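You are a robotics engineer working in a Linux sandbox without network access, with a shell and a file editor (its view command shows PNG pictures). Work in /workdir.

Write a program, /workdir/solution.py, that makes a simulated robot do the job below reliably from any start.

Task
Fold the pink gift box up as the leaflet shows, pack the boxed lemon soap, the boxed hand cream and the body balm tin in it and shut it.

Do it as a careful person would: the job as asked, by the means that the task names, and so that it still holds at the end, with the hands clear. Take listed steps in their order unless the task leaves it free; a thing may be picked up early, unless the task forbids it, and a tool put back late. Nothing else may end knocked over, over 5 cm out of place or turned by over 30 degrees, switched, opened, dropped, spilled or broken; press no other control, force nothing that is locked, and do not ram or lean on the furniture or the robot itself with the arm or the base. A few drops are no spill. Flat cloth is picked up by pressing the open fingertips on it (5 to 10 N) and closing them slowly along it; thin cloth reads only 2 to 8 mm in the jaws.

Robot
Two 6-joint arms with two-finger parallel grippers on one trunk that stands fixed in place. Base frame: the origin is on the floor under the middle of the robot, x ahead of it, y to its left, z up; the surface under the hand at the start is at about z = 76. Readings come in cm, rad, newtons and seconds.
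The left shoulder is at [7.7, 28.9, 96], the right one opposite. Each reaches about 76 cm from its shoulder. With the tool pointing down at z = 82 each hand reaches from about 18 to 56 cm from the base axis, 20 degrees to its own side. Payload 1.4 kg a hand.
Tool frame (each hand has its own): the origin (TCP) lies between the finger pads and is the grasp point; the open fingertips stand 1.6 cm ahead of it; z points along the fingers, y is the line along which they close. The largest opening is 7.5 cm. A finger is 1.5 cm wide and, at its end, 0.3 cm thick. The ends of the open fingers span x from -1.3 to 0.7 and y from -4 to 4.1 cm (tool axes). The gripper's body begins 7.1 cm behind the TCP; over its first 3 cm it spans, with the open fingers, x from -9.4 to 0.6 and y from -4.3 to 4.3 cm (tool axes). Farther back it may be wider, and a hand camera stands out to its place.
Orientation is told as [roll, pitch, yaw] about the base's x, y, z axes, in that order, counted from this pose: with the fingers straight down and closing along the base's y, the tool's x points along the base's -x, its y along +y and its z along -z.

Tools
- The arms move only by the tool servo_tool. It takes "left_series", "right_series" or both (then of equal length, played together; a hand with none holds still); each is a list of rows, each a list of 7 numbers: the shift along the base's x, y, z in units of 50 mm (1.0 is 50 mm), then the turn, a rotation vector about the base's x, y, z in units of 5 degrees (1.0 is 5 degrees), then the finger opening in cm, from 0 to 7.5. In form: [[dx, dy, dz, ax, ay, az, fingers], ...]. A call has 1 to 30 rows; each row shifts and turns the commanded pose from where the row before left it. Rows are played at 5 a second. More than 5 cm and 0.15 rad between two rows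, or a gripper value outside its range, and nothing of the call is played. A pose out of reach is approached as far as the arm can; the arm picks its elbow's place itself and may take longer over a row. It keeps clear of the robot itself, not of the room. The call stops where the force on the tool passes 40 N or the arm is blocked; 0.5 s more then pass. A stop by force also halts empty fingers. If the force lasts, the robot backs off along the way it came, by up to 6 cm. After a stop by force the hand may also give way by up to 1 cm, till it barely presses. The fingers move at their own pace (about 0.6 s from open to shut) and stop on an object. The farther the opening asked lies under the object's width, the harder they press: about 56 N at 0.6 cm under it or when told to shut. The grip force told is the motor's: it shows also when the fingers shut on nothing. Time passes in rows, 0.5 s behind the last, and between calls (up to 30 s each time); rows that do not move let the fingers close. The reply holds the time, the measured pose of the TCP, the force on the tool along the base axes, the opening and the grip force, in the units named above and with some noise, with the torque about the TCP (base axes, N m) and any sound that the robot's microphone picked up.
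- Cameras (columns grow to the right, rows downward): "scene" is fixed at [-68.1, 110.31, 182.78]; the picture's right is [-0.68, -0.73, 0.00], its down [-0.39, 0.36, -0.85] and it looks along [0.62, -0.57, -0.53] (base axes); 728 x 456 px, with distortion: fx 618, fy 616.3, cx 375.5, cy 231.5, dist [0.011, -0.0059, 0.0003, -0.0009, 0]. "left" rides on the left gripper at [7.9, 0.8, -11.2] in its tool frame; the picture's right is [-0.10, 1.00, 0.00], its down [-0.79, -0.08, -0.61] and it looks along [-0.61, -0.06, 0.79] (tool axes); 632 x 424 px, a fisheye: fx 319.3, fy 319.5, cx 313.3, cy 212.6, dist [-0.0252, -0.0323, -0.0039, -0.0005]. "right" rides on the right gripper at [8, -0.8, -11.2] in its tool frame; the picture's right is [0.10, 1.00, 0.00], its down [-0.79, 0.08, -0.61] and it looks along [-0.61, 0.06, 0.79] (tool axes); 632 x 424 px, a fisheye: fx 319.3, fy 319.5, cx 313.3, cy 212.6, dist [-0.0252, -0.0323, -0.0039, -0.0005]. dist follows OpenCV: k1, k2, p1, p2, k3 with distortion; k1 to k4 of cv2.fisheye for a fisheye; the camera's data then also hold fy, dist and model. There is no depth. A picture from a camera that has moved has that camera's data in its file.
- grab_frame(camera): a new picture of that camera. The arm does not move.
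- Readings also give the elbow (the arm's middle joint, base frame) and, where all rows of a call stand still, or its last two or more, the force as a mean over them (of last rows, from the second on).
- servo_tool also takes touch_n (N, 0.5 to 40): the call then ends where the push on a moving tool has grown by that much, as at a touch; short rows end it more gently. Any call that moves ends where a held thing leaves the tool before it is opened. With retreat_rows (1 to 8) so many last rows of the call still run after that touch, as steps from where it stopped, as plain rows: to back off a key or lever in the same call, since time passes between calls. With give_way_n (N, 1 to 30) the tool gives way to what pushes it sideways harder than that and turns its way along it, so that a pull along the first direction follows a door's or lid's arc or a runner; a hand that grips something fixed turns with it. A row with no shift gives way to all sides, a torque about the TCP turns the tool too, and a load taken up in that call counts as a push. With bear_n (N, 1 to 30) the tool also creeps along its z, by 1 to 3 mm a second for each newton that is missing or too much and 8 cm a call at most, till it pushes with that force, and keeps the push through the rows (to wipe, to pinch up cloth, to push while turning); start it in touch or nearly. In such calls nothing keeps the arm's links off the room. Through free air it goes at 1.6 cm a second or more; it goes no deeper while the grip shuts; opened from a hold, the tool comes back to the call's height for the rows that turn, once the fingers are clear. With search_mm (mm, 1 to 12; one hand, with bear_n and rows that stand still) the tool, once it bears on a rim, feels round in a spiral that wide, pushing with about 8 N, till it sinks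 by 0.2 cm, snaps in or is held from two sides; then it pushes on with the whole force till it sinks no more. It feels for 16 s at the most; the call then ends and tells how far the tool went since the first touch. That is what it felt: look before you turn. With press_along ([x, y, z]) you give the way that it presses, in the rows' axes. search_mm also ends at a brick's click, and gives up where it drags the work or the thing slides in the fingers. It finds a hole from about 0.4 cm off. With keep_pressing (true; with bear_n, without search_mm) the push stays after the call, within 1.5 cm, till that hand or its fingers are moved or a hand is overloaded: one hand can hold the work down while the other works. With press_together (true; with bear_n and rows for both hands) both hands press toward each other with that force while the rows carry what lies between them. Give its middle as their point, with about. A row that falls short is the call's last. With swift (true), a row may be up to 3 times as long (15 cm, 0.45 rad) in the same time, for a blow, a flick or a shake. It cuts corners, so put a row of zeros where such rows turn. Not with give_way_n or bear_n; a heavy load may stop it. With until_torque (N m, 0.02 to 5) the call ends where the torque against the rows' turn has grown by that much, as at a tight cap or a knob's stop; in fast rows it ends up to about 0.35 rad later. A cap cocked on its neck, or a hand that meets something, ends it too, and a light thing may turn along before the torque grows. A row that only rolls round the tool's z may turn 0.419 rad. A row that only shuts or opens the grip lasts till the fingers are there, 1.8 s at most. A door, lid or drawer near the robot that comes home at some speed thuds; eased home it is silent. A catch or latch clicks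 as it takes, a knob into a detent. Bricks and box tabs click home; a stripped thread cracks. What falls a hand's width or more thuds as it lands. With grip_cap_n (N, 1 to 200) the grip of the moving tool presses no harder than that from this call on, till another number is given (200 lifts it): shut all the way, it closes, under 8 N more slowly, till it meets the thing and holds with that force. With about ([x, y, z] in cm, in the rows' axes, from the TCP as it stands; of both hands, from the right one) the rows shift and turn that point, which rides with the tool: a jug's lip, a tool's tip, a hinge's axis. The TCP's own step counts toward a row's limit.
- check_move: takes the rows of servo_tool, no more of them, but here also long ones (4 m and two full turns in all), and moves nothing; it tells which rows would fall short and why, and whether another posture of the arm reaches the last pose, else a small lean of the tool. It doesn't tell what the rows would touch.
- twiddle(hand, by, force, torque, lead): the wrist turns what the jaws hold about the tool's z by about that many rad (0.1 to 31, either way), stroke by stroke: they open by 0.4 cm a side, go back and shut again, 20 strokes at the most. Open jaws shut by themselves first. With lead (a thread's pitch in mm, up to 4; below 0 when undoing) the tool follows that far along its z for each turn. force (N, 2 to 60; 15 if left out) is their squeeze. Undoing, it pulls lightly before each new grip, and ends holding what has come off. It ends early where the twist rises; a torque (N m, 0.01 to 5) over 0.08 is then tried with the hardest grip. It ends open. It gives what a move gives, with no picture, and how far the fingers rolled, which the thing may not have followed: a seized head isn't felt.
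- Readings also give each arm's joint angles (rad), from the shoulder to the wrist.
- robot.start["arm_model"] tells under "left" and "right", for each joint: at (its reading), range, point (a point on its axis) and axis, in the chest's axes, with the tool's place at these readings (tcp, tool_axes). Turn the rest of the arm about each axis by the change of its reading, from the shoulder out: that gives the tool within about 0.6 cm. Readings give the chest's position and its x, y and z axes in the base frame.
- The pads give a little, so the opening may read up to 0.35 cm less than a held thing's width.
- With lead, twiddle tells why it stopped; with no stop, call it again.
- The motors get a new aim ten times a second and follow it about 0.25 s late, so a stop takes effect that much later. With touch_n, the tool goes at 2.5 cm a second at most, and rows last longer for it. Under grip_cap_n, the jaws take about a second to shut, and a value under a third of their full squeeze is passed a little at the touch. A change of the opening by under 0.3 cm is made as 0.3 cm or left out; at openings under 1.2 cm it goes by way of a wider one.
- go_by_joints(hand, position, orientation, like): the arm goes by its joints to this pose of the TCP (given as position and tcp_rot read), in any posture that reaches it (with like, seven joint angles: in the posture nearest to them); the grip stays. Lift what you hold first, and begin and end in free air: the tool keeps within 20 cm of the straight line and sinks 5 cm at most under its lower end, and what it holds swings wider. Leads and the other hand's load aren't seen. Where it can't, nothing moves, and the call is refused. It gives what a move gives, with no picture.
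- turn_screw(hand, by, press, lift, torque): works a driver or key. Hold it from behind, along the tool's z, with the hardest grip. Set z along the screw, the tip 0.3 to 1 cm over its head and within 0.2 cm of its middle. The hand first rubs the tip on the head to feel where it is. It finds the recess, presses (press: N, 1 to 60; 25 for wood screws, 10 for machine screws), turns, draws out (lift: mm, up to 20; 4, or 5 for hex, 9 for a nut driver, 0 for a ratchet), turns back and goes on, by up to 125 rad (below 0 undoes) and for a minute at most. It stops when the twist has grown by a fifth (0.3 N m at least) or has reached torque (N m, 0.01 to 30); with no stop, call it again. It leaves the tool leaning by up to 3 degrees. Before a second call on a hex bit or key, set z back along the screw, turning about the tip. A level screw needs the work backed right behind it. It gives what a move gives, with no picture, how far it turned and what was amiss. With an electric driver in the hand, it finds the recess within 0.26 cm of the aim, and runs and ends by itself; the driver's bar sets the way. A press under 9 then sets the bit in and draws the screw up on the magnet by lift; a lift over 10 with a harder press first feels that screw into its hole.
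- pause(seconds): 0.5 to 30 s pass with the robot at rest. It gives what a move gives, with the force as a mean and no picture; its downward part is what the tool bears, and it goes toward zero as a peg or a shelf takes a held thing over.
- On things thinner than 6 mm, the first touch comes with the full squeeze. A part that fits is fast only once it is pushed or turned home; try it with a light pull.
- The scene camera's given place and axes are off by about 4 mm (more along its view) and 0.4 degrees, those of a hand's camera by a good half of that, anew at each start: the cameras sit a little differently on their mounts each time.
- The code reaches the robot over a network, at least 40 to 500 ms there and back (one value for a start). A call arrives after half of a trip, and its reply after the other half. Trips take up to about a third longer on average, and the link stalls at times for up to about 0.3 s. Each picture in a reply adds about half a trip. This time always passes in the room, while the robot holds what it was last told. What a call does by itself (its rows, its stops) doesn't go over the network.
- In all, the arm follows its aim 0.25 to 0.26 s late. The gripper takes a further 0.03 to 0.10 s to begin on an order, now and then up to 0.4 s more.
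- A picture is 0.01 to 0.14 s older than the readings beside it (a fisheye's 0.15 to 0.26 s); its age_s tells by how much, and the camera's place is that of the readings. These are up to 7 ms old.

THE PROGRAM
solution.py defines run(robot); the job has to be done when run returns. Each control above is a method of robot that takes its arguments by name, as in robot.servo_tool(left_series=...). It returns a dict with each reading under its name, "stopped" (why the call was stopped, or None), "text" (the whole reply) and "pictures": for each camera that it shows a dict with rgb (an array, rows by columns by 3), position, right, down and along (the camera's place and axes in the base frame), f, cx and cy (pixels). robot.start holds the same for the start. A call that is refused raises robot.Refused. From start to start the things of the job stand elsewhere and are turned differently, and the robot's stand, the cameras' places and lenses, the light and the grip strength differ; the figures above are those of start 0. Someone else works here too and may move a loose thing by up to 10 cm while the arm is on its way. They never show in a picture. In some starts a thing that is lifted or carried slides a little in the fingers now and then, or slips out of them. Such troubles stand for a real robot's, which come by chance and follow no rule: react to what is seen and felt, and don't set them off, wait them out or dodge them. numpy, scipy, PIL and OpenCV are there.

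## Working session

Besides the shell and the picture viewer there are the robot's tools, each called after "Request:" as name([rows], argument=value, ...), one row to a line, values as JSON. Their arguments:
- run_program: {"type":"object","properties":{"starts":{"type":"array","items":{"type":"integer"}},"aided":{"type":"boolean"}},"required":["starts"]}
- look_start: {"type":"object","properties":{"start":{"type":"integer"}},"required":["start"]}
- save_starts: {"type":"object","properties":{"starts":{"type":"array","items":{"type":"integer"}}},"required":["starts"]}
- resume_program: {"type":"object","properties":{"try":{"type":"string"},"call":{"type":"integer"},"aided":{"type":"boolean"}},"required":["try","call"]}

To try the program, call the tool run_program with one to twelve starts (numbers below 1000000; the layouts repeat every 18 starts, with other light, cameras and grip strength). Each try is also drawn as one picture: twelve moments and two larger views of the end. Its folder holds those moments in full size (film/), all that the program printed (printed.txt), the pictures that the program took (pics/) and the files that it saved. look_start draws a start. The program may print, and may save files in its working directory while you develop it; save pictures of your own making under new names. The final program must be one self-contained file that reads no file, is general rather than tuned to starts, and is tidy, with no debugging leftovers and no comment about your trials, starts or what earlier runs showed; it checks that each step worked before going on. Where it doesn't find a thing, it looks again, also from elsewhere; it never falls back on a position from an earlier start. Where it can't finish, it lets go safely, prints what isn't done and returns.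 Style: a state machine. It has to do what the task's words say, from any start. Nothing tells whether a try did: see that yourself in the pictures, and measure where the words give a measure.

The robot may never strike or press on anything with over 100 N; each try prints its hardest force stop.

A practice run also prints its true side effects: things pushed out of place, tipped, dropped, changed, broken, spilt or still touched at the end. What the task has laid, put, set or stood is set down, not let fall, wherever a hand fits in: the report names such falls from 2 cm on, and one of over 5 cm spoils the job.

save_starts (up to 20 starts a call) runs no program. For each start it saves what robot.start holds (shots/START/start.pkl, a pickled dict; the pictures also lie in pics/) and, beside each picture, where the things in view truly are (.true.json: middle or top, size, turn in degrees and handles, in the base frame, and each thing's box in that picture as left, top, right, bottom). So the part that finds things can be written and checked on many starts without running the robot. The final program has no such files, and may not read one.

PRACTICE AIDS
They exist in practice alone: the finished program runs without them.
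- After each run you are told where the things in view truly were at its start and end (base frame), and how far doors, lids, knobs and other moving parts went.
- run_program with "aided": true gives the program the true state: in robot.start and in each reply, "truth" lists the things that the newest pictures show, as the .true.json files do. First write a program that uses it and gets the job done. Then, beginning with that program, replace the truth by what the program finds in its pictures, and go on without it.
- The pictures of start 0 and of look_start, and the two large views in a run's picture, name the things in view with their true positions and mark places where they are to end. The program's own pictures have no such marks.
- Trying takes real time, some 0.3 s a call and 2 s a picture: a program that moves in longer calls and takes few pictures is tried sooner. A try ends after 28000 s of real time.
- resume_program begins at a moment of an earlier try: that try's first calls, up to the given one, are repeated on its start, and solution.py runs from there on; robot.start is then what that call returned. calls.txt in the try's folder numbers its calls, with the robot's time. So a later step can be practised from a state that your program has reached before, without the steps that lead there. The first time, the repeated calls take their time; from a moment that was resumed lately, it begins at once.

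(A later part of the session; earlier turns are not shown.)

```bash
cd /workdir; cat src/d_robot.py
```

```text
# ---------------------------------------------------------------- the robot

OPEN, SHUT, FULL_GRIP = 7.5, 0., 200.
TRUNK = np.array([(x, y, z, .8) for x, z in ((16.4, 80), (16.4, 82.5), (16.4, 85), (13, 85), (9, 85))
                  for y in range(-42, 43, 2)])
JOINT_TRAVEL = vec(35, 35, 30, 22, 20, 8)
NO_GIVE, MOST_GIVE = np.zeros(6), rad([5, 7, 6, 13, 13, 13])
PARKING = (((24, 21, 96), 0, 0, 0), ((32, 38, 97), 0, 0, 0), ((36, 46, 97), -40, 20, -10), ((22, 30, 99), 0, 0, 0))


class Goal(NamedTuple):
    """A pose of the hand in the box's axes, the load that it is to exert there, and its opening."""
    at: np.ndarray
    R: np.ndarray
    force: np.ndarray = ZERO
    torque: np.ndarray = ZERO
    opening: float = None


class Arm:
    """One arm. Its joints are soft: the order leads the joints by the give that makes a force."""

    def __init__(self, bot, name):
        self.bot, self.name = bot, name
        start = bot.robot.start
        self.take(start)
        self.order, self.give, self.anchor = self.joints, NO_GIVE, self.joints
        self.opening, self.cap, self.least_margin = OPEN, FULL_GRIP, 0.
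        self.hold, self.load = None, np.zeros((0, 3))
        (tip, R, *_), (position, axes) = forward(name, self.joints), camera_pose(start['pictures'][name])
        self.seat = R.T @ (position - tip), R.T @ axes

    def take(self, reply):
        R = Rotation.from_euler('xyz', reply[self.name + '_tcp_rot']).as_matrix() @ DOWN
        self.joints = inverse(self.name, reply[self.name + '_position'] + R @ TIP, R)[0]
        self.width, self.force = reply[self.name + '_grip_width'], np.array(reply[self.name + '_contact_force'])

    @property
    def errors(self):
        return self.bot.belief.state[PART[self.name]]

    def frame(self, links):
        return forward(self.name, links, self.errors[SHIFT])

    def reach(self, tip, R):
        return inverse(self.name, tip - self.errors[SHIFT], R)

    def balls(self):
        return arm_balls(self.frame(self.links()), self.opening)

    def error(self, q, give, errors=None):
        """How far the links stand from the motors' readings."""
        e = self.errors if errors is None else errors
        return e[OFFSET] + e[PLAY] + e[FLEX] * (gravity_torque(self.name, q) - STIFFNESS * give)

    def links(self):
        return self.joints + self.error(self.joints, self.order - self.joints)

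    def aimed_links(self):
        return self.order - self.give + self.error(self.order - self.give, self.give)

    def order_for(self, links, give):
        order = links - self.error(links - self.error(links, give), give) + give
        if joint_margin(order) < .01:
            raise Setback(f'the {self.name} arm is at the end of a joint')
        return order

    def pose(self, pad=ZERO):
        """Where a spot of the hand is, and the hand's axes, in the box's axes."""
        box, (tip, R, *_) = self.bot.box, self.frame(self.links())
        return box.local(tip + R @ pad), box.axes.T @ R

    def where(self, pad=ZERO):
        return self.pose(pad)[0]

    def solve(self, at, R, pad=ZERO, box=None):
        """Link angles and their margin for a pose in the box's axes."""
        box = box or self.bot.box
        return self.reach(box.world(at - R @ pad), box.axes @ R)

    def way(self, goals, pad=ZERO, speed=1.5, spin=.1, give=None, opening=None):
        """Rows of (order, give, opening) that take a spot of the hand straight from goal to goal."""
        box, rows = self.bot.box, []
        tip, R, *_ = self.frame(self.aimed_links())
        at, R, held = box.local(tip + R @ pad), box.axes.T @ R, self.give
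        opening = self.opening if opening is None else opening
        for goal in goals:
            _, _, places, axes = self.frame(self.solve(goal.at, goal.R, pad, box)[0])
            load = np.cross(axes, box.world(goal.at) - places) / 100 @ box.axes @ goal.force + axes @ box.axes @ goal.torque
            wanted = load / STIFFNESS if give is None else give
            swing, wide = rotvec(goal.R @ R.T), opening if goal.opening is None else goal.opening
            count = int(max(norm(goal.at - at) / speed, norm(swing) / spin + norm(wanted - held) / .04)) + 1
            for t in np.arange(1, count + 1) / count:
                links, margin = self.solve(at + t * (goal.at - at), turn(t * swing) @ R, pad, box)
                if margin < self.least_margin:
                    raise Setback(f'a place is out of the {self.name} arm\'s reach')
                part = held + t * (wanted - held)
                rows.append((self.order_for(links, part), part, opening + t * (wide - opening)))
            at, R, held, opening = goal.at, goal.R, wanted, wide
        return rows

    def move(self, *goals, cap=None, **manner):
        self.bot.play({self: self.way(goals, **manner)}, **self.limit(cap))

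    def present_give(self):
        give = self.order - self.joints
        return give / max(1, np.abs(give / MOST_GIVE).max())

    def follow(self, *goals, pad=ZERO, speed=.7, tolerance=.2, repeats=3):
        """Go from goal to goal, each time making up for what the hand fell short by."""
        for i, goal in enumerate(goals + goals[-1:] * repeats):
            if i >= len(goals) and norm(self.where(pad) - goal.at) < tolerance:
                break
            self.move(goal, pad=pad, speed=speed, give=self.present_give())

    def limit(self, cap):
        """Options that cap the fingers' force; a cap stays until it is changed."""
        options, self.cap = {} if cap in (None, self.cap) else {'grip_cap_n': cap}, cap or self.cap
        return options

    def grip(self, opening, cap=FULL_GRIP, rows=4):
        self.bot.play({self: [(self.order, self.give, opening)] * rows}, **self.limit(cap))

    def holds_card(self):
        return .1 < self.width < .6

    def rise(self, height, opening=None):
        (at, R), self.hold = self.pose(), None
        if at[2] < height:
            self.move(Goal(vec(*at[:2], height), R, opening=opening), speed=2.5)

    def fade(self, q):
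        self.bot.belief.fade(self.name, min(.97, np.exp(-norm(q - self.anchor) / 1.2)))
        self.anchor = q

    def gap(self, q, opening, things):
        """The least gap between the arm and these balls."""
        (tip, R, P, _), middles, radii = self.frame(q), things[:, :3], things[:, 3]
        near = norm(middles - tip, axis=1) < 32
        close = (middles[near] - tip) @ R
        return min((hand_distance(close, opening) - radii[near]).min(initial=9),
                   (cdist(self.load, close) - radii[near]).min(initial=9),
                   (segment_distance(middles, P[2], P[3]) - radii).min() - 3.5,
                   (segment_distance(middles, P[3], P[4]) - radii).min() - 4)

    def room(self, q, opening, things):
        """The least gap between the arm and these balls, the table and its own shoulder."""
        tip, R, P, _ = self.frame(q)
        corners = hand_corners(opening) @ R.T + tip
        return min(self.gap(q, opening, things), corners[:, 2].min() - TABLE,
                   segment_distance(corners, P[0] - 12 * UP, P[1]).min() - 6,
                   segment_distance(corners, P[1], P[2]).min() - 4)

    def route(self, start, end, opening, floor):
        """Postures from start to end between which the arm keeps clear of everything."""
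        things, chance = self.bot.obstacles(self), np.random.default_rng(0)
        ends = [(q, self.room(q, opening, things)) for q in (start, end)]

        def free(a, b):
            for q in chance.permutation(np.linspace(a, b, int(np.abs(b - a) @ JOINT_TRAVEL / 2) + 2)):
                needed = min(2, *(gap - .3 + .1 * np.abs(q - at) @ JOINT_TRAVEL for at, gap in ends))
                if self.room(q, opening, things) < needed or self.frame(q)[0][2] < TABLE + floor:
                    return False
            return True

        for attempt in range(2000):
            count = 0 if attempt == 0 else 1 + attempt % 2 * (attempt > 60)
            detour = [np.clip(start + t * (end - start) + chance.normal(0, min(.1 + attempt * .003, .6), 6),
                              LIMITS[:, 0] + .15, LIMITS[:, 1] - .15) for t in np.sort(chance.random(count))]
            postures = [start, *detour, end]
            if all(free(a, b) for a, b in zip(postures, postures[1:])):
                return postures
        raise Setback(f'the {self.name} arm finds no free way')

    def fly_to(self, links, opening=None, floor=0.):
        """Go through free air to a posture, with the fingertips at least so far above the table."""
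        opening, self.hold = self.opening if opening is None else opening, None
        self.fade(links)
        postures = self.route(self.aimed_links(), links, max(opening, self.width), floor)
        rows = []
        for a, b in zip(postures, postures[1:]):
            count = int(max(np.abs(b - a) @ JOINT_TRAVEL / 4, np.abs(b - a).max() / .14)) + 1
            rows += [(self.order_for(q, NO_GIVE), NO_GIVE, opening) for q in np.linspace(a, b, count + 1)[1:]]
        self.bot.play({self: rows})

    def fly(self, at, R, pad=ZERO, opening=None, floor=0.):
        links, margin = self.solve(at, R, pad)
        if margin < self.least_margin + .01:
            raise Setback(f'a place is out of the {self.name} arm\'s reach')
        self.fly_to(links, opening, floor)

    def park(self):
        """Go out of the way of the box and of the other arm."""
        s, things = SIDE[self.name], self.bot.obstacles(self)
        places = [self.reach(vec(x, s * y, z), hand(s * yaw, lean_u, s * lean_v))[0]
                  for (x, y, z), yaw, lean_u, lean_v in PARKING[self.name == RIGHT:]]
        best = max(places, key=lambda q: min(self.room(q, OPEN, things), 3.5))
        if np.abs(best - self.links()).max() > .15:
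            self.rise(9.5 if self.hold else 2)
            self.fly_to(best)

    def glance(self, *guesses):
        return self.bot.look(self.bot.view(self.name), *guesses)

    def hover(self, at, R, pad=ZERO, opening=None):
        """Fly to where a piece of work begins, and make sure that the box is still in its place."""
        self.fly(at, R, pad, opening)
        before, fit = self.bot.box.place, self.glance()
        if fit and (norm(self.bot.box.place - before) > 2.5 or fit.expected[0] > 50 and fit.share < .35):
            raise Setback('the box is not where it was')

    def camera_at(self, q, give, errors):
        tip, R, *_ = forward(self.name, q + self.error(q, give, errors), errors[SHIFT])
        return tip + R @ (self.seat[0] + errors[SEAT][:3]), R @ turn(errors[SEAT][3:]) @ self.seat[1]


class Bot:
    """Both arms, the cameras and what is believed about the box and the things around it."""

    def __init__(self, robot):
        self.robot, self.belief, self.heard = robot, Belief(), ''
        self.left, self.right = self.arms = Arm(self, LEFT), Arm(self, RIGHT)
        self.gains = {camera: white_balance(picture) for camera, picture in robot.start['pictures'].items()}
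        self.things = {}

    @property
    def box(self):
        return self.belief.box

    def other(self, arm):
        return self.right if arm is self.left else self.left

    def fixtures(self):
        return np.vstack([TRUNK, *self.things.values()])

    def obstacles(self, arm):
        card = self.box.surface(rims=True)
        return np.vstack([balls(card[card[:, 2] > TABLE + .6], .15), self.fixtures(), self.other(arm).balls()])

    def play(self, ways, **options):
        """Play each arm's rows, those of two arms stretched to the same length."""
        length = max(map(len, ways.values()))
        orders, series, rows = {arm: arm.order for arm in ways}, {arm: [] for arm in ways}, {arm: [] for arm in ways}
        for i in range(1, length + 1):
            targets = {arm: way[-(-i * len(way) // length) - 1] for arm, way in ways.items()}
            steps = [tool_step(arm.name, orders[arm], target[0]) for arm, target in targets.items()]
            count = int(max(max(norm(shift) / 4.5, norm(swing) / .135) for shift, swing in steps)) + 1
            for arm, (target, give, opening) in targets.items():
                for order in np.linspace(orders[arm], target, count + 1)[1:]:
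                    shift, swing = tool_step(arm.name, orders[arm], order)
                    series[arm].append([*map(float, shift / 5), *map(float, deg(swing) / 5), float(opening)])
                    rows[arm].append((order, give, opening))
                    orders[arm] = order
        for i in range(0, max(map(len, series.values())), 30):
            reply = self.robot.servo_tool(**{arm.name + '_series': s[i:i + 30] for arm, s in series.items()}, **options)
            for arm in ways:
                arm.order, arm.give, arm.opening = rows[arm][i:i + 30][-1]
            self.take(reply)

    def take(self, reply):
        for arm in self.arms:
            arm.take(reply)
        self.heard += ' '.join(line for line in reply['text'].splitlines() if line.startswith('heard'))
        short = [arm for arm in self.arms if reply['stopped'] or f'{arm.name} hand out of reach' in reply['text']]
        for arm in short:
            arm.order, arm.give = arm.joints, NO_GIVE
        if short:
            raise Setback(reply['stopped'] or f'the {short[0].name} arm fell short')

    def wait(self, seconds):
        self.take(self.robot.pause(seconds=seconds))

    def view(self, camera, picture=None):
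        picture = picture or self.robot.grab_frame(camera=camera)['pictures'][camera]
        hiding = np.vstack([arm.balls() for arm in self.arms if arm.name != camera])
        if camera == SCENE:
            return View(camera, picture, self.gains[camera], hiding)
        arm, (position, axes) = self.left if camera == LEFT else self.right, camera_pose(picture)
        R = axes @ arm.seat[1].T
        q = inverse(camera, position - R @ arm.seat[0], R)[0]
        arm.fade(q)
        view = View(camera, picture, self.gains[camera], hiding, functools.partial(arm.camera_at, q, arm.order - q))
        view.place(self.belief.state)
        view.blank_out(*arm.frame(q + arm.error(q, arm.order - q))[:2], arm.width)
        return view

    def look(self, view, *guesses):
        """Update the belief from a view, trying it also with each guess at crease angles."""
        priors = [copy.deepcopy(self.belief) for _ in range(1 + len(guesses))]
        for prior, guess in zip(priors[1:], guesses):
            for name, angle in guess.items():
                prior.expect(name, angle, 8)
        fit = max((Fit(view, prior) for prior in priors), key=lambda f: f.score)
        if fit.share < .75:
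            view.place(self.belief.state)
            pose = self.seek([view], self.belief.state[POSE], (12, 12, rad(24)))
            for prior in priors:
                prior.reset(POSE, pose, (2, 2, .1))
            moved = max((Fit(view, prior) for prior in priors), key=lambda f: f.score)
            fit = moved if moved.score > fit.score + 25 else fit
        if fit.sound:
            self.belief = fit.belief
        view.place(self.belief.state)
        return fit

    def can(self, routine, pose, slack):
        """Whether the arms would have room for a routine with the box at some pose."""
        try:
            routine(Rehearsal(self, pose, slack))
        except Setback:
            return False
        return True

    def seek(self, views, around, spans):
        points = self.box.local(self.box.surface())
        return search(views, points, np.ones(len(points)), around, spans)[0]


class StandIn(Arm):
    """An arm in a rehearsal: it goes straight from goal to goal."""

    def __init__(self, bot, arm):
        self.__dict__.update(arm.__dict__, bot=bot, least_margin=.06 + .06 * bot.slack, hold=None)

    def way(self, goals, pad=ZERO, opening=None, **_):
        return super().way(goals, pad, speed=99, spin=9, opening=opening)

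    def follow(self, *goals, pad=ZERO, **_):
        self.move(*goals, pad=pad)

    def fly_to(self, links, opening=None, floor=0.):
        self.bot.play({self: [(self.order_for(links, NO_GIVE), NO_GIVE, self.opening if opening is None else opening)]})

    def glance(self, *guesses):
        return None

    def park(self):
        pass


class Rehearsal(Bot):
    """Goes through moves in thought, with the box at some pose, and raises Setback where room is short."""

    def __init__(self, bot, pose, slack):
        self.belief, self.slack, self.heard = copy.deepcopy(bot.belief), slack, ''
        self.belief.state[POSE] = pose
        self.left, self.right = self.arms = [StandIn(self, arm) for arm in bot.arms]
        self.things, self.fixed = bot.things, bot.fixtures()

    def play(self, ways, **options):
        for arm, way in ways.items():
            for arm.order, arm.give, arm.opening in way:
                arm.joints, arm.width = arm.order - arm.give, max(arm.opening, .2)
                if joint_margin(arm.order) < arm.least_margin - .04 or arm.gap(arm.links(), arm.opening, self.fixed) < self.slack:
                    raise Setback(f'the {arm.name} arm has no room')

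    def wait(self, seconds):
        pass


def tool_step(h, a, b):
    """The shift of the tool centre point and the turn of the hand between two postures."""
    (tip_a, R_a, *_), (tip_b, R_b, *_) = forward(h, a), forward(h, b)
    return tip_b - tip_a - (R_b - R_a) @ TIP, rotvec(R_b @ R_a.T)
```

```bash
cd /workdir; cat src/e_fold.py
```

```text
# ---------------------------------------------------------------- holding and moving the box

def lower_finger(R, toward, opening):
    """The inner face of that finger of a hand which lies toward some direction."""
    return np.sign(R[:, 1] @ toward) * opening / 2 * V


def pinch(arm, what):
    arm.grip(SHUT)
    if not arm.holds_card():
        raise Setback(f'the fingers missed the {what}')


def hold_down(arm, u, v, force, R=None):
    """Pin the box to the table with the shut fingertips."""
    if arm.hold != (u, v):
        R = hand(-90 * SIDE[arm.name], 0, -35 * SIDE[arm.name]) if R is None else R
        arm.bot.other(arm).park()
        arm.rise(9.5 if arm.hold else 0)
        arm.hover(vec(u, v, 10), R, opening=SHUT)
        arm.move(Goal(vec(u, v, 1.2), R), Goal(vec(u, v, .3), R, -force * UP), speed=2.5)
        arm.hold = u, v


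def drag_blank(arm, travel):
    """Slide the flat blank under two pressed fingertips, which slip on it for part of their way."""
    bot, R = arm.bot, hand(0, 5)
    travel = travel @ bot.box.axes
    start = vec(np.clip(-.3 * travel[0], -4, 4), -5 - .3 * travel[1], .27)
    bot.other(arm).park()
    arm.hover(start + 6 * UP, R, opening=7.)
    arm.follow(Goal(start + UP, R), speed=2, repeats=1)
    arm.move(Goal(start, R, -10 * UP), speed=.5)
    force = 4.5 * unit(travel) - 10 * UP
    arm.move(Goal(start, R, force), Goal(start + travel, R, force), speed=1)
    arm.move(Goal(arm.where(), R), Goal(start + travel + 6 * UP, R), speed=2)
    bot.belief.state[:2] += .6 * (bot.box.axes @ travel)[:2]
    bot.belief.loosen(.5 + .2 * norm(travel), 5)
    arm.glance()


def take_side(arm, su, grasp):
    arm.bot.other(arm).park()
    arm.rise(9.5 if arm.hold else 0)
    arm.hover(grasp.at + 6 * UP, grasp.R, opening=4.5)
    arm.follow(grasp, speed=2, tolerance=.3, repeats=2)
    pinch(arm, side_name(su))
    arm.hold = 'side'


def shift_box(arm, grasp, pose, tilt=0.):
    """Take the box, held by a side, to a pose."""
    belief, goal = arm.bot.belief, Goal(tilted(tilt, grasp.at), rx(-rad(tilt)) @ grasp.R)
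    arm.move(goal)
    belief.state[POSE] = pose
    belief.expect('base', tilt, 2 if tilt else .2)
    arm.move(goal)
    arm.follow(goal, speed=1.5, repeats=1)
    belief.loosen(.7, 3)


def release_side(arm):
    at, R = arm.pose()
    arm.move(Goal(at, R))
    arm.grip(4.)
    arm.rise(9.5)
    arm.bot.belief.loosen(.5, 2)
    arm.glance()


def carry_box(arm, su, pose):
    s = SIDE[arm.name]
    grasp = Goal(vec(SIDE_CREASE * su, 2 * s, 3), hand(-90 * s))
    take_side(arm, su, grasp)
    shift_box(arm, grasp, pose)
    release_side(arm)


# ---------------------------------------------------------------- the sides and their ears

def roll_up(arm, edge, out, yaw, cap, press, angles):
    """Give a flat panel a first bend: one finger presses behind its crease, the other lifts its edge."""
    axis = np.cross(out, UP)

    def rolled(angle):
        return turn(rad(angle) * axis) @ hand(yaw)

    def heel(opening):
        return lower_finger(hand(yaw), -out, opening + .54)

    spot, R = edge - 7.07 * out, rolled(-2)
    arm.bot.other(arm).park()
    arm.hover(spot + 6 * UP, R, heel(OPEN), OPEN)
    arm.follow(Goal(spot + 1.2 * UP, R), pad=heel(OPEN), speed=2)
    arm.move(Goal(spot + .27 * UP, R, -6 * UP, -.15 * axis), pad=heel(OPEN), speed=.4)
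    spot = arm.where(heel(OPEN))
    arm.move(Goal(spot, R, -press * UP, -.35 * axis), pad=heel(OPEN))
    arm.grip(SHUT, cap, rows=6)
    for angle in angles:
        pad = heel(arm.width if arm.width > 5 else 6.8)
        arm.move(Goal(vec(*arm.where(pad)[:2], spot[2]), rolled(angle), -press * UP, .3 * axis), pad=pad, spin=.03)
    arm.bot.wait(3)
    R = rolled(angles[-1])
    arm.move(Goal(spot + .3 * UP, R), Goal(spot + 6 * UP, R), pad=heel(OPEN), opening=OPEN, speed=2, cap=FULL_GRIP)
    arm.bot.belief.loosen(.4, 1.5)


def side_arm(bot, su):
    return bot.right if su == FAR else bot.left


def hold_for_side(bot, su):
    holder = bot.other(side_arm(bot, su))
    hold_down(holder, -2.5 * su, 4 * SIDE[holder.name], 18)


def room_to_lean(bot):
    """From 0 to 1, as the box stands farther from the robot's own plate."""
    return ramp(bot.box.place[0], 35.5, 39)


def loosen_side(bot, su):
    arm = side_arm(bot, su)
    s = SIDE[arm.name]
    roll_up(arm, vec((SIDE_CREASE + SIDE_HEIGHT) * su, 3.5 * s, 0), su * U, -90 * s, 14, 22, (8, 14, 20))
    bot.belief.expect(side_name(su), max(8, bot.box[side_name(su)] + 3), 5)
    arm.glance()


def lift_side(bot, su):
    """Catch the raised edge of a side with one finger and swing it past upright."""
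    arm, out = side_arm(bot, su), su * U
    s = SIDE[arm.name]
    R = hand(-90 * s, -10 if su == FAR else 3 + 7 * room_to_lean(bot), -30 * s)
    pad, crease = lower_finger(R, out, OPEN) + .3 * U, vec(SIDE_CREASE * su, 4 * s, 0)

    def beside(distance, height):
        return Goal(crease + distance * out + height * UP, R)

    hold_for_side(bot, su)
    arm.hover(beside(6, 7).at, R, pad, OPEN)
    arm.follow(beside(6, .8), pad=pad, speed=2)
    for angle in (25, 40, 55):
        along = polar(out, UP, angle)
        arm.move(Goal(crease + SIDE_HEIGHT * along - 1.3 * UP, R, 4 * polar(out, UP, angle + 90) - 4 * along), pad=pad, speed=.7)
    arm.follow(beside(1, 3.5), beside(0, 3.5), beside(-.8, 3.5), pad=pad)
    arm.move(beside(2, 3.5), beside(5, 5), beside(5, 9), pad=pad)
    bot.belief.expect(side_name(su), 48, 8)
    bot.belief.loosen(.3, 1, 0)
    arm.glance({side_name(su): 15})


def crease_side(bot, su, force=15):
    """Press a side far inward for a while, so that it springs back to upright."""
    arm, out, name = side_arm(bot, su), su * U, side_name(su)
    s = SIDE[arm.name]
    R = hand(20, 0, 10) if su == FAR else hand(-90, 15 * room_to_lean(bot), -20)
    above = hand(20, 14, 10) if su == FAR else R
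    crease = vec(SIDE_CREASE * su, 3 * s, HALF_CARD)

    def behind(angle, distance=4.4):
        way = polar(out, UP, angle + 90)
        standoff = HALF_CARD + np.abs(way @ R)[:2] @ (.6, .27)
        return crease + distance * polar(out, UP, angle) - standoff * way

    hold_for_side(bot, su)
    start = min(bot.box[name], 75)
    outside = vec(*behind(start - 10, 4.2)[:2], 0) + out
    arm.hover(outside + 8 * UP, above, opening=SHUT)
    arm.move(Goal(outside + 3 * UP, R))
    arm.follow(*(Goal(behind(a), R) for a in np.linspace(start, 132, 4)), repeats=0)
    arm.move(Goal(behind(143), R, vec(-5.5 * su, -2 * s, -force)), speed=.5)
    bot.wait(6)
    arm.move(*(Goal(behind(a), R) for a in np.linspace(138, 75, 5)))
    arm.move(Goal(behind(75) + 6 * UP, above))
    bot.belief.expect(name, 85, 6)
    bot.belief.loosen(.3, 1, 0)
    arm.glance({name: 60})


def ear_arm(bot, sv):
    return bot.left if sv == FRONT else bot.right


def turn_ear(bot, su, sv, most, rest=88):
    """Pinch an ear, swing it round to some angle, let the crease settle there and bring it back."""
    arm, name = ear_arm(bot, sv), ear_name(su, sv)
    if bot.box['front wall'] > 45:
        hold_down(bot.left, 0, 3, 15, hand(0, 0, -20))
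    else:
        hold_down(bot.other(arm), 0, -11 if sv == FRONT else 12, 20 if sv == FRONT else 15)

    def grasp(angle, distance=4.4):
        crease = vec(SIDE_CREASE * su, EAR_CREASE * sv, 0) + 3.4 * polar(su * U, UP, bot.box[side_name(su)])
        return Goal(crease + distance * polar(sv * V, -su * U, angle), hand((angle - 90) * su * sv))

    flat = bot.box[name] < 35
    start = (0 if su == FAR else 32) if flat else bot.box[name]
    arm.hover(grasp(0 if flat else start, 4).at + 6 * UP, grasp(start).R, opening=OPEN if flat else 4.)
    if flat:
        arm.follow(Goal(grasp(0, 4).at + .5 * su * U, grasp(start).R), speed=2, tolerance=.4, repeats=2)
        arm.move(grasp(start), speed=.8, opening=SHUT)
    else:
        start = bot.box[name]
        arm.follow(grasp(start), speed=2, repeats=1)
    pinch(arm, name)
    arm.move(*map(grasp, np.linspace(start, most, 12)[1:]))
    bot.wait(4)
    arm.move(*map(grasp, np.linspace(most, rest, 7)[1:]))
    arm.grip(3.)
    arm.move(Goal(grasp(rest).at + 6 * UP, grasp(rest).R), speed=2.5)
    bot.belief.expect(name, 86, 6)
    bot.belief.loosen(.3, 1, 2)
    arm.glance({name: 55})


# ---------------------------------------------------------------- the front wall

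FRONT_CREASE = vec(0, 8.65, HALF_CARD)
FRONT_PANELS = ('front wall', 'wall top', 'inner wall')


def rising(angle):
    return polar(V, UP, angle)


def on_inner_wall(wall, bend, distance, u):
    """A point of the inner wall, with the front wall at one angle and the inner wall bent from it by another."""
    return (FRONT_CREASE + u * U + 5.1 * rising(wall) + WALL_TOP * rising(wall + min(.55 * bend, 45 + bend / 4))
            + distance * rising(wall + bend))


def inner_bend(box):
    return box['wall top'] + box['inner wall']


def expect_front(belief, wall, bend, spread):
    for name, angle in zip(FRONT_PANELS, (wall, .4 * bend, .6 * bend)):
        belief.expect(name, angle, spread)


def loosen_front(bot):
    roll_up(bot.left, vec(-2.5, 19.35, 0), V, 0, 11, 24, (13, 25))
    bot.belief.expect('inner wall', max(6, bot.box['inner wall'] + 2), 4)
    bot.belief.expect('wall top', None, 2)
    bot.left.glance()


def prefold_front(bot):
    """Slip a finger under the inner wall, pinch it, and bend all three creases of the front."""
    arm, u, opening, R = bot.left, -3, 3.5, hand(0, 0, -35)
    pad, twist = lower_finger(R, V, opening), .22 * U

    def under(wall, depth):
        return Goal(on_inner_wall(wall, 14, 4.93, u) - depth * rising(55), R, 2.2 * rising(wall + 97) - 1.5 * rising(wall + 7))

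    def held(wall, bend, force=ZERO, torque=ZERO):
        return Goal(on_inner_wall(wall, bend, 2.5, u), hand(0, 0, wall + bend - 90), force, torque, SHUT)

    hold_down(bot.right, 0, -2, 20)
    arm.hover(vec(u, 21, 5), R, pad, opening)
    arm.follow(Goal(vec(u, 20.4, .45), R), pad=pad, speed=2)
    arm.move(Goal(vec(u, 19.6, .25), R, -UP), Goal(vec(u, 18.6, .25), R, -3 * V), pad=pad, speed=.5)
    arm.move(under(10, 1.3), under(22, 1.6), under(34, 2.1), under(42, 2.4), pad=pad, speed=.7)
    arm.move(held(42, 14, 2 * rising(140)), speed=.3)
    pinch(arm, 'inner wall')
    arm.move(held(55, 18, torque=twist), held(66, 22, torque=twist))
    bot.wait(3)
    arm.move(held(50, 42, torque=twist), held(30, 72, -2 * UP, twist), held(10, 102, -6 * UP, twist))
    bot.wait(4)
    arm.move(held(20, 82), held(33, 58))
    arm.grip(5.)
    arm.move(Goal(on_inner_wall(33, 58, 7.5, u), hand(0, 0, -10)))
    expect_front(bot.belief, 32, 58, 7)
    arm.glance()


def fork(wall, bend, u, moment):
    """The hand with one finger behind the front wall and the other on the inner wall, which it bends over."""
    crease, distance = FRONT_CREASE + u * U, np.interp(bend, (120, 168), (3, 2.8))
    upper = on_inner_wall(wall, bend, distance, u) + HALF_CARD * rising(wall + bend - 90)
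    height = min(3.6, upper[2] - HALF_CARD)
    lower = crease + height * rising(wall) + .2 * rising(wall - 90)
    span, middle = upper - lower, (upper + lower) / 2
    on_upper = moment / (distance + .4) * rising(wall + bend + 90)
    on_lower = max(0, 20 - np.cross(upper - crease, on_upper)[0]) / height * rising(wall + 90)
    return Goal(middle, hand(0, 0, -deg(np.arctan2(span[2], -span[1]))), on_upper + on_lower,
                np.cross(span / 200, on_upper - on_lower), min(OPEN, norm(span)))


def roll_front(bot):
    """Stand the front wall up and roll the wall top and the inner wall over the ears."""
    arm, u = bot.left, -2.5
    pad, wall, bend = lower_finger(hand(0, 0, -48), V, OPEN), bot.box['front wall'], inner_bend(bot.box)

    def behind(angle, distance, lean, force=0.):
        return Goal(FRONT_CREASE + u * U + distance * rising(angle) + .2 * rising(angle - 90), hand(0, 0, lean),
                    force * rising(angle + 90))

    hold_down(bot.right, 0, -2, 20)
    arm.hover(vec(u, 17, 9), hand(0, 0, -25), pad, OPEN)
    arm.move(Goal(vec(u, 16.5, 4), hand(0, 0, -42)), pad=pad, speed=2)
    arm.follow(behind(wall - 12, 6.2, -48), pad=pad, speed=1.5, repeats=1)
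    arm.move(behind(wall - 10, 4.4, -48), pad=pad, speed=.7)
    arm.move(behind(wall + 10, 4.2, -54, 2.5), behind(max(55, wall + 12), 4, -54, 4.5), behind(70, 3.8, -54, 5.5), pad=pad, speed=.6)
    arm.follow(*(behind(angle, 3.6, -54) for angle in (80, 86, 88)), pad=pad, repeats=0)
    lead = ZERO
    for angle in (np.clip(bend, 55, 66), 70, 80, 90, 100, 110, 120, 132, 144, 156, 168):
        goal = fork(86, angle, u, 22 * ramp(angle, min(bend, 66), min(bend, 66) + 45))
        arm.move(goal._replace(at=goal.at + lead), speed=.5, spin=.06)
        lead = np.clip(lead + .6 * (goal.at - arm.where()) * (V + UP), -3, 3)
    arm.move(Goal(vec(u, 8.35, 2.4), hand(), vec(0, -3, -4), opening=SHUT), speed=.4, spin=.06)
    arm.grip(SHUT, rows=2)
    click_front(bot)


def click_front(bot):
    """With the double wall between the fingers, bear down on its top until the tabs go home."""
    arm, R, bot.heard = bot.left, hand(0, -26), ''
    arm.grip(SHUT, 10, rows=2)
    arm.move(Goal(vec(-4, 8.3, 3.2), hand(0, -12), -3 * U), Goal(vec(-5.5, 8.3, 3.2), R, -3 * U), speed=.6, spin=.06)
    for height, force in ((2.4, 4), (2, 9), (1.6, 15), (1.4, 22)):
        arm.move(Goal(vec(-5.5, 8.3, height), R, -force * UP, .1 * force * V), speed=.4)
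    arm.grip(3.)
    arm.move(Goal(vec(-5.5, 8.3, 8), hand(0, -10)))
    arm.move(Goal(vec(0, 9, 10), hand(0, 0, -10)))
    for name, angle in zip(FRONT_PANELS, (90, 78, 102)):
        bot.belief.expect(name, angle, 5)
    bot.belief.loosen(.4, 1.5, 2)
    arm.glance({'front wall': 50, 'wall top': 40, 'inner wall': 70}, {'front wall': 30, 'wall top': 25, 'inner wall': 35})


def level_wall_top(bot):
    arm, R = bot.left, hand(-90)
    bot.right.park()
    arm.hover(vec(0, 8, 9), R, opening=SHUT)
    arm.follow(Goal(vec(0, 8, 6.2), R))
    arm.move(Goal(vec(0, 8, 5.3), R, -28 * UP), speed=.5)
    arm.move(Goal(vec(0, 8, 9), R))
    bot.belief.expect('wall top', 84, 3)
    bot.belief.expect('inner wall', 96, 3)
    bot.belief.loosen(.4, 1.5)
    arm.glance()
```

```bash
cd /workdir; cat src/f_lid.py src/g_pack.py
```

```text
# ---------------------------------------------------------------- the back wall and the lid

TRAY_GRASP = Goal(vec(-SIDE_CREASE, 4, 2.8), hand(-90, 0, -27))


def lid_frame(wall, lid):
    """The lid's crease, the way along the lid and the way out of its inner face, for two crease angles."""
    return (vec(0, -8.65, HALF_CARD) + 5.11 * polar(-V, UP, wall), polar(-V, UP, wall + lid), polar(-V, UP, wall + lid + 90))


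def hold_tray(bot, pose=None, tilt=0.):
    """Have the near side in the left hand, with the box at some pose: tipped up, or pressed on the table."""
    arm = bot.left
    if arm.hold != 'side':
        take_side(arm, NEAR, TRAY_GRASP)
    if pose is not None:
        shift_box(arm, TRAY_GRASP, pose, tilt)
        if not tilt:
            arm.move(Goal(arm.where(), TRAY_GRASP.R, -12 * UP))
        arm.glance()


def raise_lid(bot):
    """Tip the box up, put a finger under the lid, and swing the back wall up as the box comes down."""
    left, right = bot.arms

    def tipped(tilt, torque=ZERO):
        return Goal(tilted(tilt, TRAY_GRASP.at), rx(-rad(tilt)) @ TRAY_GRASP.R, torque=torque)

    def under(tilt, wall, lid, gap, force=0., lean=45):
        crease, along, inward = lid_frame(wall, lid)
        return Goal(tilted(tilt, crease + 16 * along - gap * inward), hand(-75, 15, lean), force * inward)

    hold_tray(bot)
    right.fly(vec(0, -38, 9), hand(-75, 15, 30), opening=SHUT)
    left.move(*(tipped(tilt, -.07 * U) for tilt in (10, 20, 27)))
    right.move(under(27, -3, -2, 5), speed=2)
    bot.play({left: left.way([tipped(18), tipped(9), TRAY_GRASP._replace(force=-12 * UP)], spin=.05),
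              right: right.way([under(18, 15, 8, 1.5, 1), under(9, 35, 12, .5, 1), under(0, 52, 12, .3, 1)])})
    right.move(under(0, 70, 10, .3, 1, 40), under(0, 90, 14, .3, 1, 40))
    bot.wait(4)
    right.move(under(0, 70, 10, .3, 0, 40), under(0, 50, 4, 3, 0, 40), under(0, 30, 0, 4, 0, 40))
    bot.belief.expect('back wall', 38, 8)
    bot.belief.expect('lid', 0, 4)
    for name in ('flap', wing_name(FAR), wing_name(NEAR)):
        bot.belief.expect(name, None, 1)
    bot.belief.loosen(.7, 2.5, 2)
    left.glance({'back wall': 5})


def fold_wing(bot, su, most=158):
    """Pinch a wing from above and swing it far in over the lid."""
    arm, name = bot.right, wing_name(su)

    def grasp(angle, wall=None, twist=0.):
        box = bot.box
        crease, along, inward = lid_frame(box['back wall'] if wall is None else wall, box['lid'])
        out, tip = polar(su * U, inward, angle), rx(-rad(box['base']))
        z, x = -polar(along, out, 5), -polar(out, along, -5)
        return Goal(tilted(box['base'], crease + WING_CREASE * su * U + 13.2 * along + 3.7 * out),
                    tip @ np.array([x, np.cross(z, x), z]).T, torque=tip @ np.cross(U, inward) * su * twist)

    def drawn_back(goal, distance):
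        return goal._replace(at=goal.at - distance * goal.R[:, 2])

    arm.hover(*drawn_back(grasp(bot.box[name]), 8)[:2], opening=OPEN)
    start, wall = bot.box[name], bot.box['back wall']
    arm.move(drawn_back(grasp(start), 3), speed=2)
    arm.follow(grasp(start), speed=1, tolerance=.3, repeats=2)
    pinch(arm, name)
    raised = wall + 10 * (su == FAR)
    arm.move(*(grasp(a, np.interp(a, (start, start + 60), (wall, raised)), .18) for a in np.linspace(start, most, 12)[1:]))
    bot.wait(4)
    arm.move(*map(grasp, np.linspace(most, 95, 6)[1:]))
    arm.grip(3.)
    arm.move(drawn_back(grasp(95), 10), speed=2.5)
    bot.belief.expect(name, 90, 6)
    bot.belief.loosen(.4, 1.5, 2.5)
    arm.glance({name: 55})


def fold_flap(bot, most=108):
    """Pinch the flap by its end and bend it in; it is left springy, so that it will hold the lid shut."""
    arm = bot.right

    def grasp(wall, lid, angle, back=0., torque=ZERO):
        crease, along, inward = lid_frame(wall, lid)
        out = polar(along, inward, angle)
        R = np.array([-U, np.cross(out, U), -out]).T @ ry(rad(-25))
        return Goal(crease + LID * along + 2.3 * out + 2 * U - back * R[:, 2], R, torque=torque)

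    def angles():
        return vec(bot.box['back wall'], bot.box['lid'], bot.box['flap'])

    arm.hover(*grasp(*angles(), back=6)[:2], opening=OPEN)
    start, bent = angles(), vec(24, 5, most)
    rest = vec(start[0] + 3, start[1], 55)
    arm.follow(grasp(*start), speed=1, tolerance=.3, repeats=2)
    pinch(arm, 'flap')
    arm.move(*(grasp(*a, torque=-.15 * U) for a in np.linspace(start, bent, 9)[1:]))
    bot.wait(4)
    arm.move(*(grasp(*a) for a in np.linspace(bent, rest, 7)[1:]))
    arm.grip(5.)
    arm.move(grasp(*rest, back=6))
    bot.belief.expect('flap', 55, 7)
    bot.belief.loosen(.4, 1.5, 3)
    arm.glance()


def shut_lid(bot):
    """The right hand brings the lid over while the left one tucks its flap in; then the lid is pressed home."""
    left, right = bot.arms
    u, stop, pusher = 2 * U, hand(0, 0, -50), hand(0, 0, -38)
    upper, lower = lower_finger(hand(), V, 7.26), lower_finger(hand(), -V, 7.)
    behind_wall = vec(2, -8.9, 3.3)

    def on_lid(wall, lid, distance, force=1., gap=0.):
        crease, along, inward = lid_frame(wall, lid)
        return Goal(crease + distance * along - (HALF_CARD + gap) * inward + u, hand(0, 0, 55), force * inward)

    def on_flap(gape, angle, distance, gap=.15):
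        crease, along, inward = lid_frame(90, 90 - gape)
        return (crease + LID * along + distance * polar(along, inward, angle)
                + (HALF_CARD + gap) * polar(along, inward, angle - 90) - u)

    right.park()
    left.hover(vec(-2, 11, 6), stop, opening=SHUT)
    left.follow(Goal(vec(-2, 9.1, 3.8), stop), repeats=1)
    left.hold, wall = 'box', bot.box['back wall']
    right.hover(on_lid(wall, 0, 15.5, gap=2.5).at, hand(0, 0, 55), upper, 7.)
    right.move(on_lid(wall + 5, 0, 15.5, .5), on_lid(60, 3, 15), on_lid(78, 8, 13), on_lid(89, 14, 10, 1.5), pad=upper)
    right.move(on_lid(90, 26, 8, 2.5), on_lid(90, 36, 6.8, 3), pad=upper, speed=.8)
    right.follow(Goal(behind_wall, hand(0, 0, 55)), pad=lower, repeats=1)
    for lean in (48, 42):
        right.move(Goal(behind_wall, hand(0, 0, lean), vec(0, 1, -2), -.15 * U), pad=lower, spin=.04)
    left.move(Goal(vec(-2, 13, 5), pusher), Goal(vec(-2, 12.5, 11.5), pusher), Goal(on_flap(26, 55, 3.7, .8), pusher))
    for lean, gape, angle, distance in ((39, 26, 60, 3.7), (39, 26, 85, 3.6), (39, 26, 110, 3.5), (39, 26, 112, 3.4),
                                        (33, 19, 110, 3.2), (28, 13, 108, 2.8), (25, 10, 104, 2.2)):
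        goals = {right: (Goal(behind_wall, hand(0, 0, lean)), lower),
                 left: (Goal(on_flap(gape, angle, distance) - .9 * V * (angle > 100), pusher), ZERO)}
        bot.play({arm: arm.way([goal], pad, .5, .05, arm.order - arm.joints) for arm, (goal, pad) in goals.items()})
    left.move(Goal(vec(-2, 9, 7.5), pusher), Goal(vec(-2, 11, 9), pusher))
    right.move(Goal(behind_wall, hand(0, 0, 18), -4 * UP, -.3 * U), pad=lower, spin=.04)
    left.move(Goal(vec(-2, 8, 9), pusher), Goal(vec(-2, 6.5, 6.5), pusher), Goal(vec(-2, 6.5, 5.4), pusher, -8 * UP))
    bot.wait(4)
    right.move(Goal(behind_wall + vec(0, -3, 8), hand(0, 0, 15)), pad=lower, speed=2)
    left.move(Goal(vec(-2, 8, 9), pusher), Goal(vec(-2, 12, 14), pusher))
    left.hold = None
    for name, angle in (('back wall', 90), ('lid', 90), ('flap', 90)):
        bot.belief.expect(name, angle, 4)
    bot.belief.loosen(1, 4)
    left.glance({'back wall': 60, 'lid': 40, 'flap': 60}, {'back wall': 85, 'lid': 70, 'flap': 70})


# ---------------------------------------------------------------- packing

GRASP_HEIGHT, CARRY_HEIGHT = .7, 8.
SPOTS = {CREAM: ((5, 0, 90),), TIN: tuple((-2.8, 3.5, a) for a in range(0, 180, 30)), SOAP: ((-2.5, -3.8, 0), (-3.3, -3.2, 90))}
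OTHER_SPOTS = tuple(itertools.product(np.arange(-4.5, 5, 1.5), np.arange(-5, 5, 1.5), (0, 90)))
FREE_FLOOR = np.array([(-7.6, -8), (7.6, 6.9)])


class Grasp(NamedTuple):
    """How an arm is to take a good (base frame) and where it is to set it down (the box's axes)."""
    arm: Arm
    tip: np.ndarray
    R: np.ndarray
    spot: Goal


def grasp_axes(azimuth, across, along):
    """A hand that closes across some direction, tipped across and along that direction (degrees)."""
    return rz(rad(azimuth)) @ rx(rad(across)) @ ry(rad(along)) @ DOWN


def on_free_floor(box, good, pose):
    """Whether a good lies in the box where neither the wings nor the flap will meet it."""
    points = box.local(good.outline(pose))
    return (points[:, :2] > FREE_FLOOR[0]).all() and (points[:, :2] < FREE_FLOOR[1]).all() and points[:, 2].max() < 4.4


def find_spot(bot, arm, good, along, things):
    """The place in the box where a hand that is tipped so far can set the good down, or None."""
    box, others = bot.box, np.vstack([b for name, b in bot.things.items() if name != good.name] + [TRUNK])
    for spots in (SPOTS[good], OTHER_SPOTS):
        found = []
        for u, v, angle in spots:
            pose = np.r_[box.world(vec(u, v, .3)), box.state[2] + rad(angle)]
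            if on_free_floor(box, good, pose) and cdist(good.balls(pose)[:, :3], others[:, :3]).min() > 2.9:
                for R in (grasp_axes(angle + flip, 0, along) for flip in (0, 180)):
                    at = vec(u, v, .3 + GRASP_HEIGHT)
                    postures, margins = zip(*(arm.solve(at + rise * UP, R) for rise in (0, 3, 7)))
                    if min(margins) > .13:
                        gap = min(arm.gap(q, good.size[1] + 1, things) for q in postures)
                        found.append((min(gap, 1.3) + .1 * min(*margins, .5), Goal(at, R)))
        room, spot = max(found, key=lambda entry: entry[0], default=(0, None))
        if room > .45:
            return spot
    return None


def plan_grasp(bot, good, pose, arms):
    """The most upright way to take a good and put it in the box, or None if it lies too awkwardly."""
    card = bot.box.surface(rims=True)
    things = np.vstack([balls(card[card[:, 2] > TABLE + .6], .14), TRUNK,
                        *(b for name, b in bot.things.items() if name not in (good.name, 'strip'))])
    tip, opening = pose[:3] + GRASP_HEIGHT * UP, min(OPEN, good.size[1] + 2)
    azimuths = range(0, 360, 15) if good.round else (deg(pose[3]), deg(pose[3]) + 180)
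    spot_for = functools.lru_cache(None)(lambda arm, along: find_spot(bot, arm, good, along, things))
    most = 0 if good.round else deg(np.arctan(1 / good.size[1]))
    tips = [(a, b) for a in range(-18, 19, 3) for b in range(-35, 36, 5) if abs(a) <= most]
    for across, along in sorted(tips, key=lambda tip: abs(tip[0]) + .5 * abs(tip[1])):
        found = []
        for arm, azimuth in itertools.product(arms, azimuths):
            R = grasp_axes(azimuth, across, along)
            postures, margins = zip(*(arm.reach(tip + rise * UP, R) for rise in (0, 5)))
            if (min(margins) > .1 and (hand_corners(opening)[4:] @ R.T + tip)[:, 2].min() > pose[2] + .3
                    and min(arm.gap(q, opening, things) for q in postures) > .3 and spot_for(arm, along)):
                found.append((min(margins), Grasp(arm, tip, R, spot_for(arm, along))))
        if found:
            return max(found, key=lambda entry: entry[0])[1]
    return None


def in_box_axes(box, tip, R):
    return Goal(box.local(tip), box.axes.T @ R)


def raised(goal, height):
    return goal._replace(at=goal.at + height * UP)


def pack_good(bot, good, grasp):
    """Take a good from where the hand hovers over it, and set it down in the box."""
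    arm, width, spot = grasp.arm, good.size[1], grasp.spot
    goal = in_box_axes(bot.box, grasp.tip, grasp.R)

    def check_hold():
        if abs(arm.width - width) > .8:
            raise Setback(f'the {good.name} is not in the fingers')

    arm.follow(raised(goal, 2.5), speed=2, repeats=1)
    arm.follow(goal, speed=1.5, tolerance=.3, repeats=2)
    arm.grip(SHUT, 25, rows=6)
    check_hold()
    arm.load = (good.outline(vec(0, 0, -GRASP_HEIGHT, np.arctan2(grasp.R[1, 0], grasp.R[0, 0])))) @ grasp.R
    del bot.things[good.name]
    arm.move(raised(goal, 2.5), speed=1)
    check_hold()
    arm.move(Goal(vec(*goal.at[:2] - 3 * unit(goal.at[:2]), CARRY_HEIGHT), goal.R), speed=2)
    check_hold()
    arm.fly(vec(*spot.at[:2], CARRY_HEIGHT), spot.R, floor=CARRY_HEIGHT - 1)
    check_hold()
    before = bot.box.place
    arm.glance()
    if norm(bot.box.place - before) > 1:
        arm.fly(vec(*spot.at[:2], CARRY_HEIGHT), spot.R, floor=CARRY_HEIGHT - 1)
    arm.follow(raised(spot, 6), raised(spot, 3), speed=2, repeats=1)
    arm.follow(spot, speed=1, repeats=1)
    check_hold()
    arm.load = arm.load[:0]
    arm.grip(width + 1, rows=3)
    arm.move(raised(spot, 7), speed=2.5)


def draw_nearer(bot, good, pose):
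    """Hook a fingertip behind one end of a good and draw that end toward the robot."""
    arm = bot.left if pose[1] > 0 else bot.right
    toward = unit(vec(6, 30 * SIDE[arm.name], 0) - pose[:3] * (U + V))
    along = polar(U, V, deg(pose[3]))
    along *= np.sign(along @ toward) * (not good.round)
    behind = unit(-toward + (toward @ along) * along)
    start = pose[:3] + along * (good.size[0] / 2 - 1.2) + behind * (good.size[1] / 2 + 1.5) + 1. * UP
    end = start - behind * (1.5 + .5 * good.size[0])
    things = np.vstack([b for name, b in bot.things.items() if name not in (good.name, 'strip')])
    for lean, yaw in itertools.product(range(10, 56, 5), (90, -90, 0)):
        R = rz(np.arctan2(-toward[1], -toward[0])) @ hand(yaw, lean)
        postures, margins = zip(*(arm.reach(p, R) for p in (start + 4 * UP, start, end)))
        if min(margins) > .08 and min(arm.gap(q, SHUT, things) for q in postures) > 0:
            start, end = (in_box_axes(bot.box, p, R) for p in (start, end))
            bot.other(arm).park()
            arm.fly(*raised(start, 4)[:2], opening=SHUT)
            arm.follow(raised(start, 2.5), start, repeats=2)
            arm.follow(*(start._replace(at=p) for p in np.linspace(start.at, end.at, 4)[1:]), repeats=1)
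            arm.move(Goal(end.at + .2 * (start.at - end.at) + UP, end.R), raised(end, 6))
            return arm
    raise Setback(f'the {good.name} is out of reach')
```

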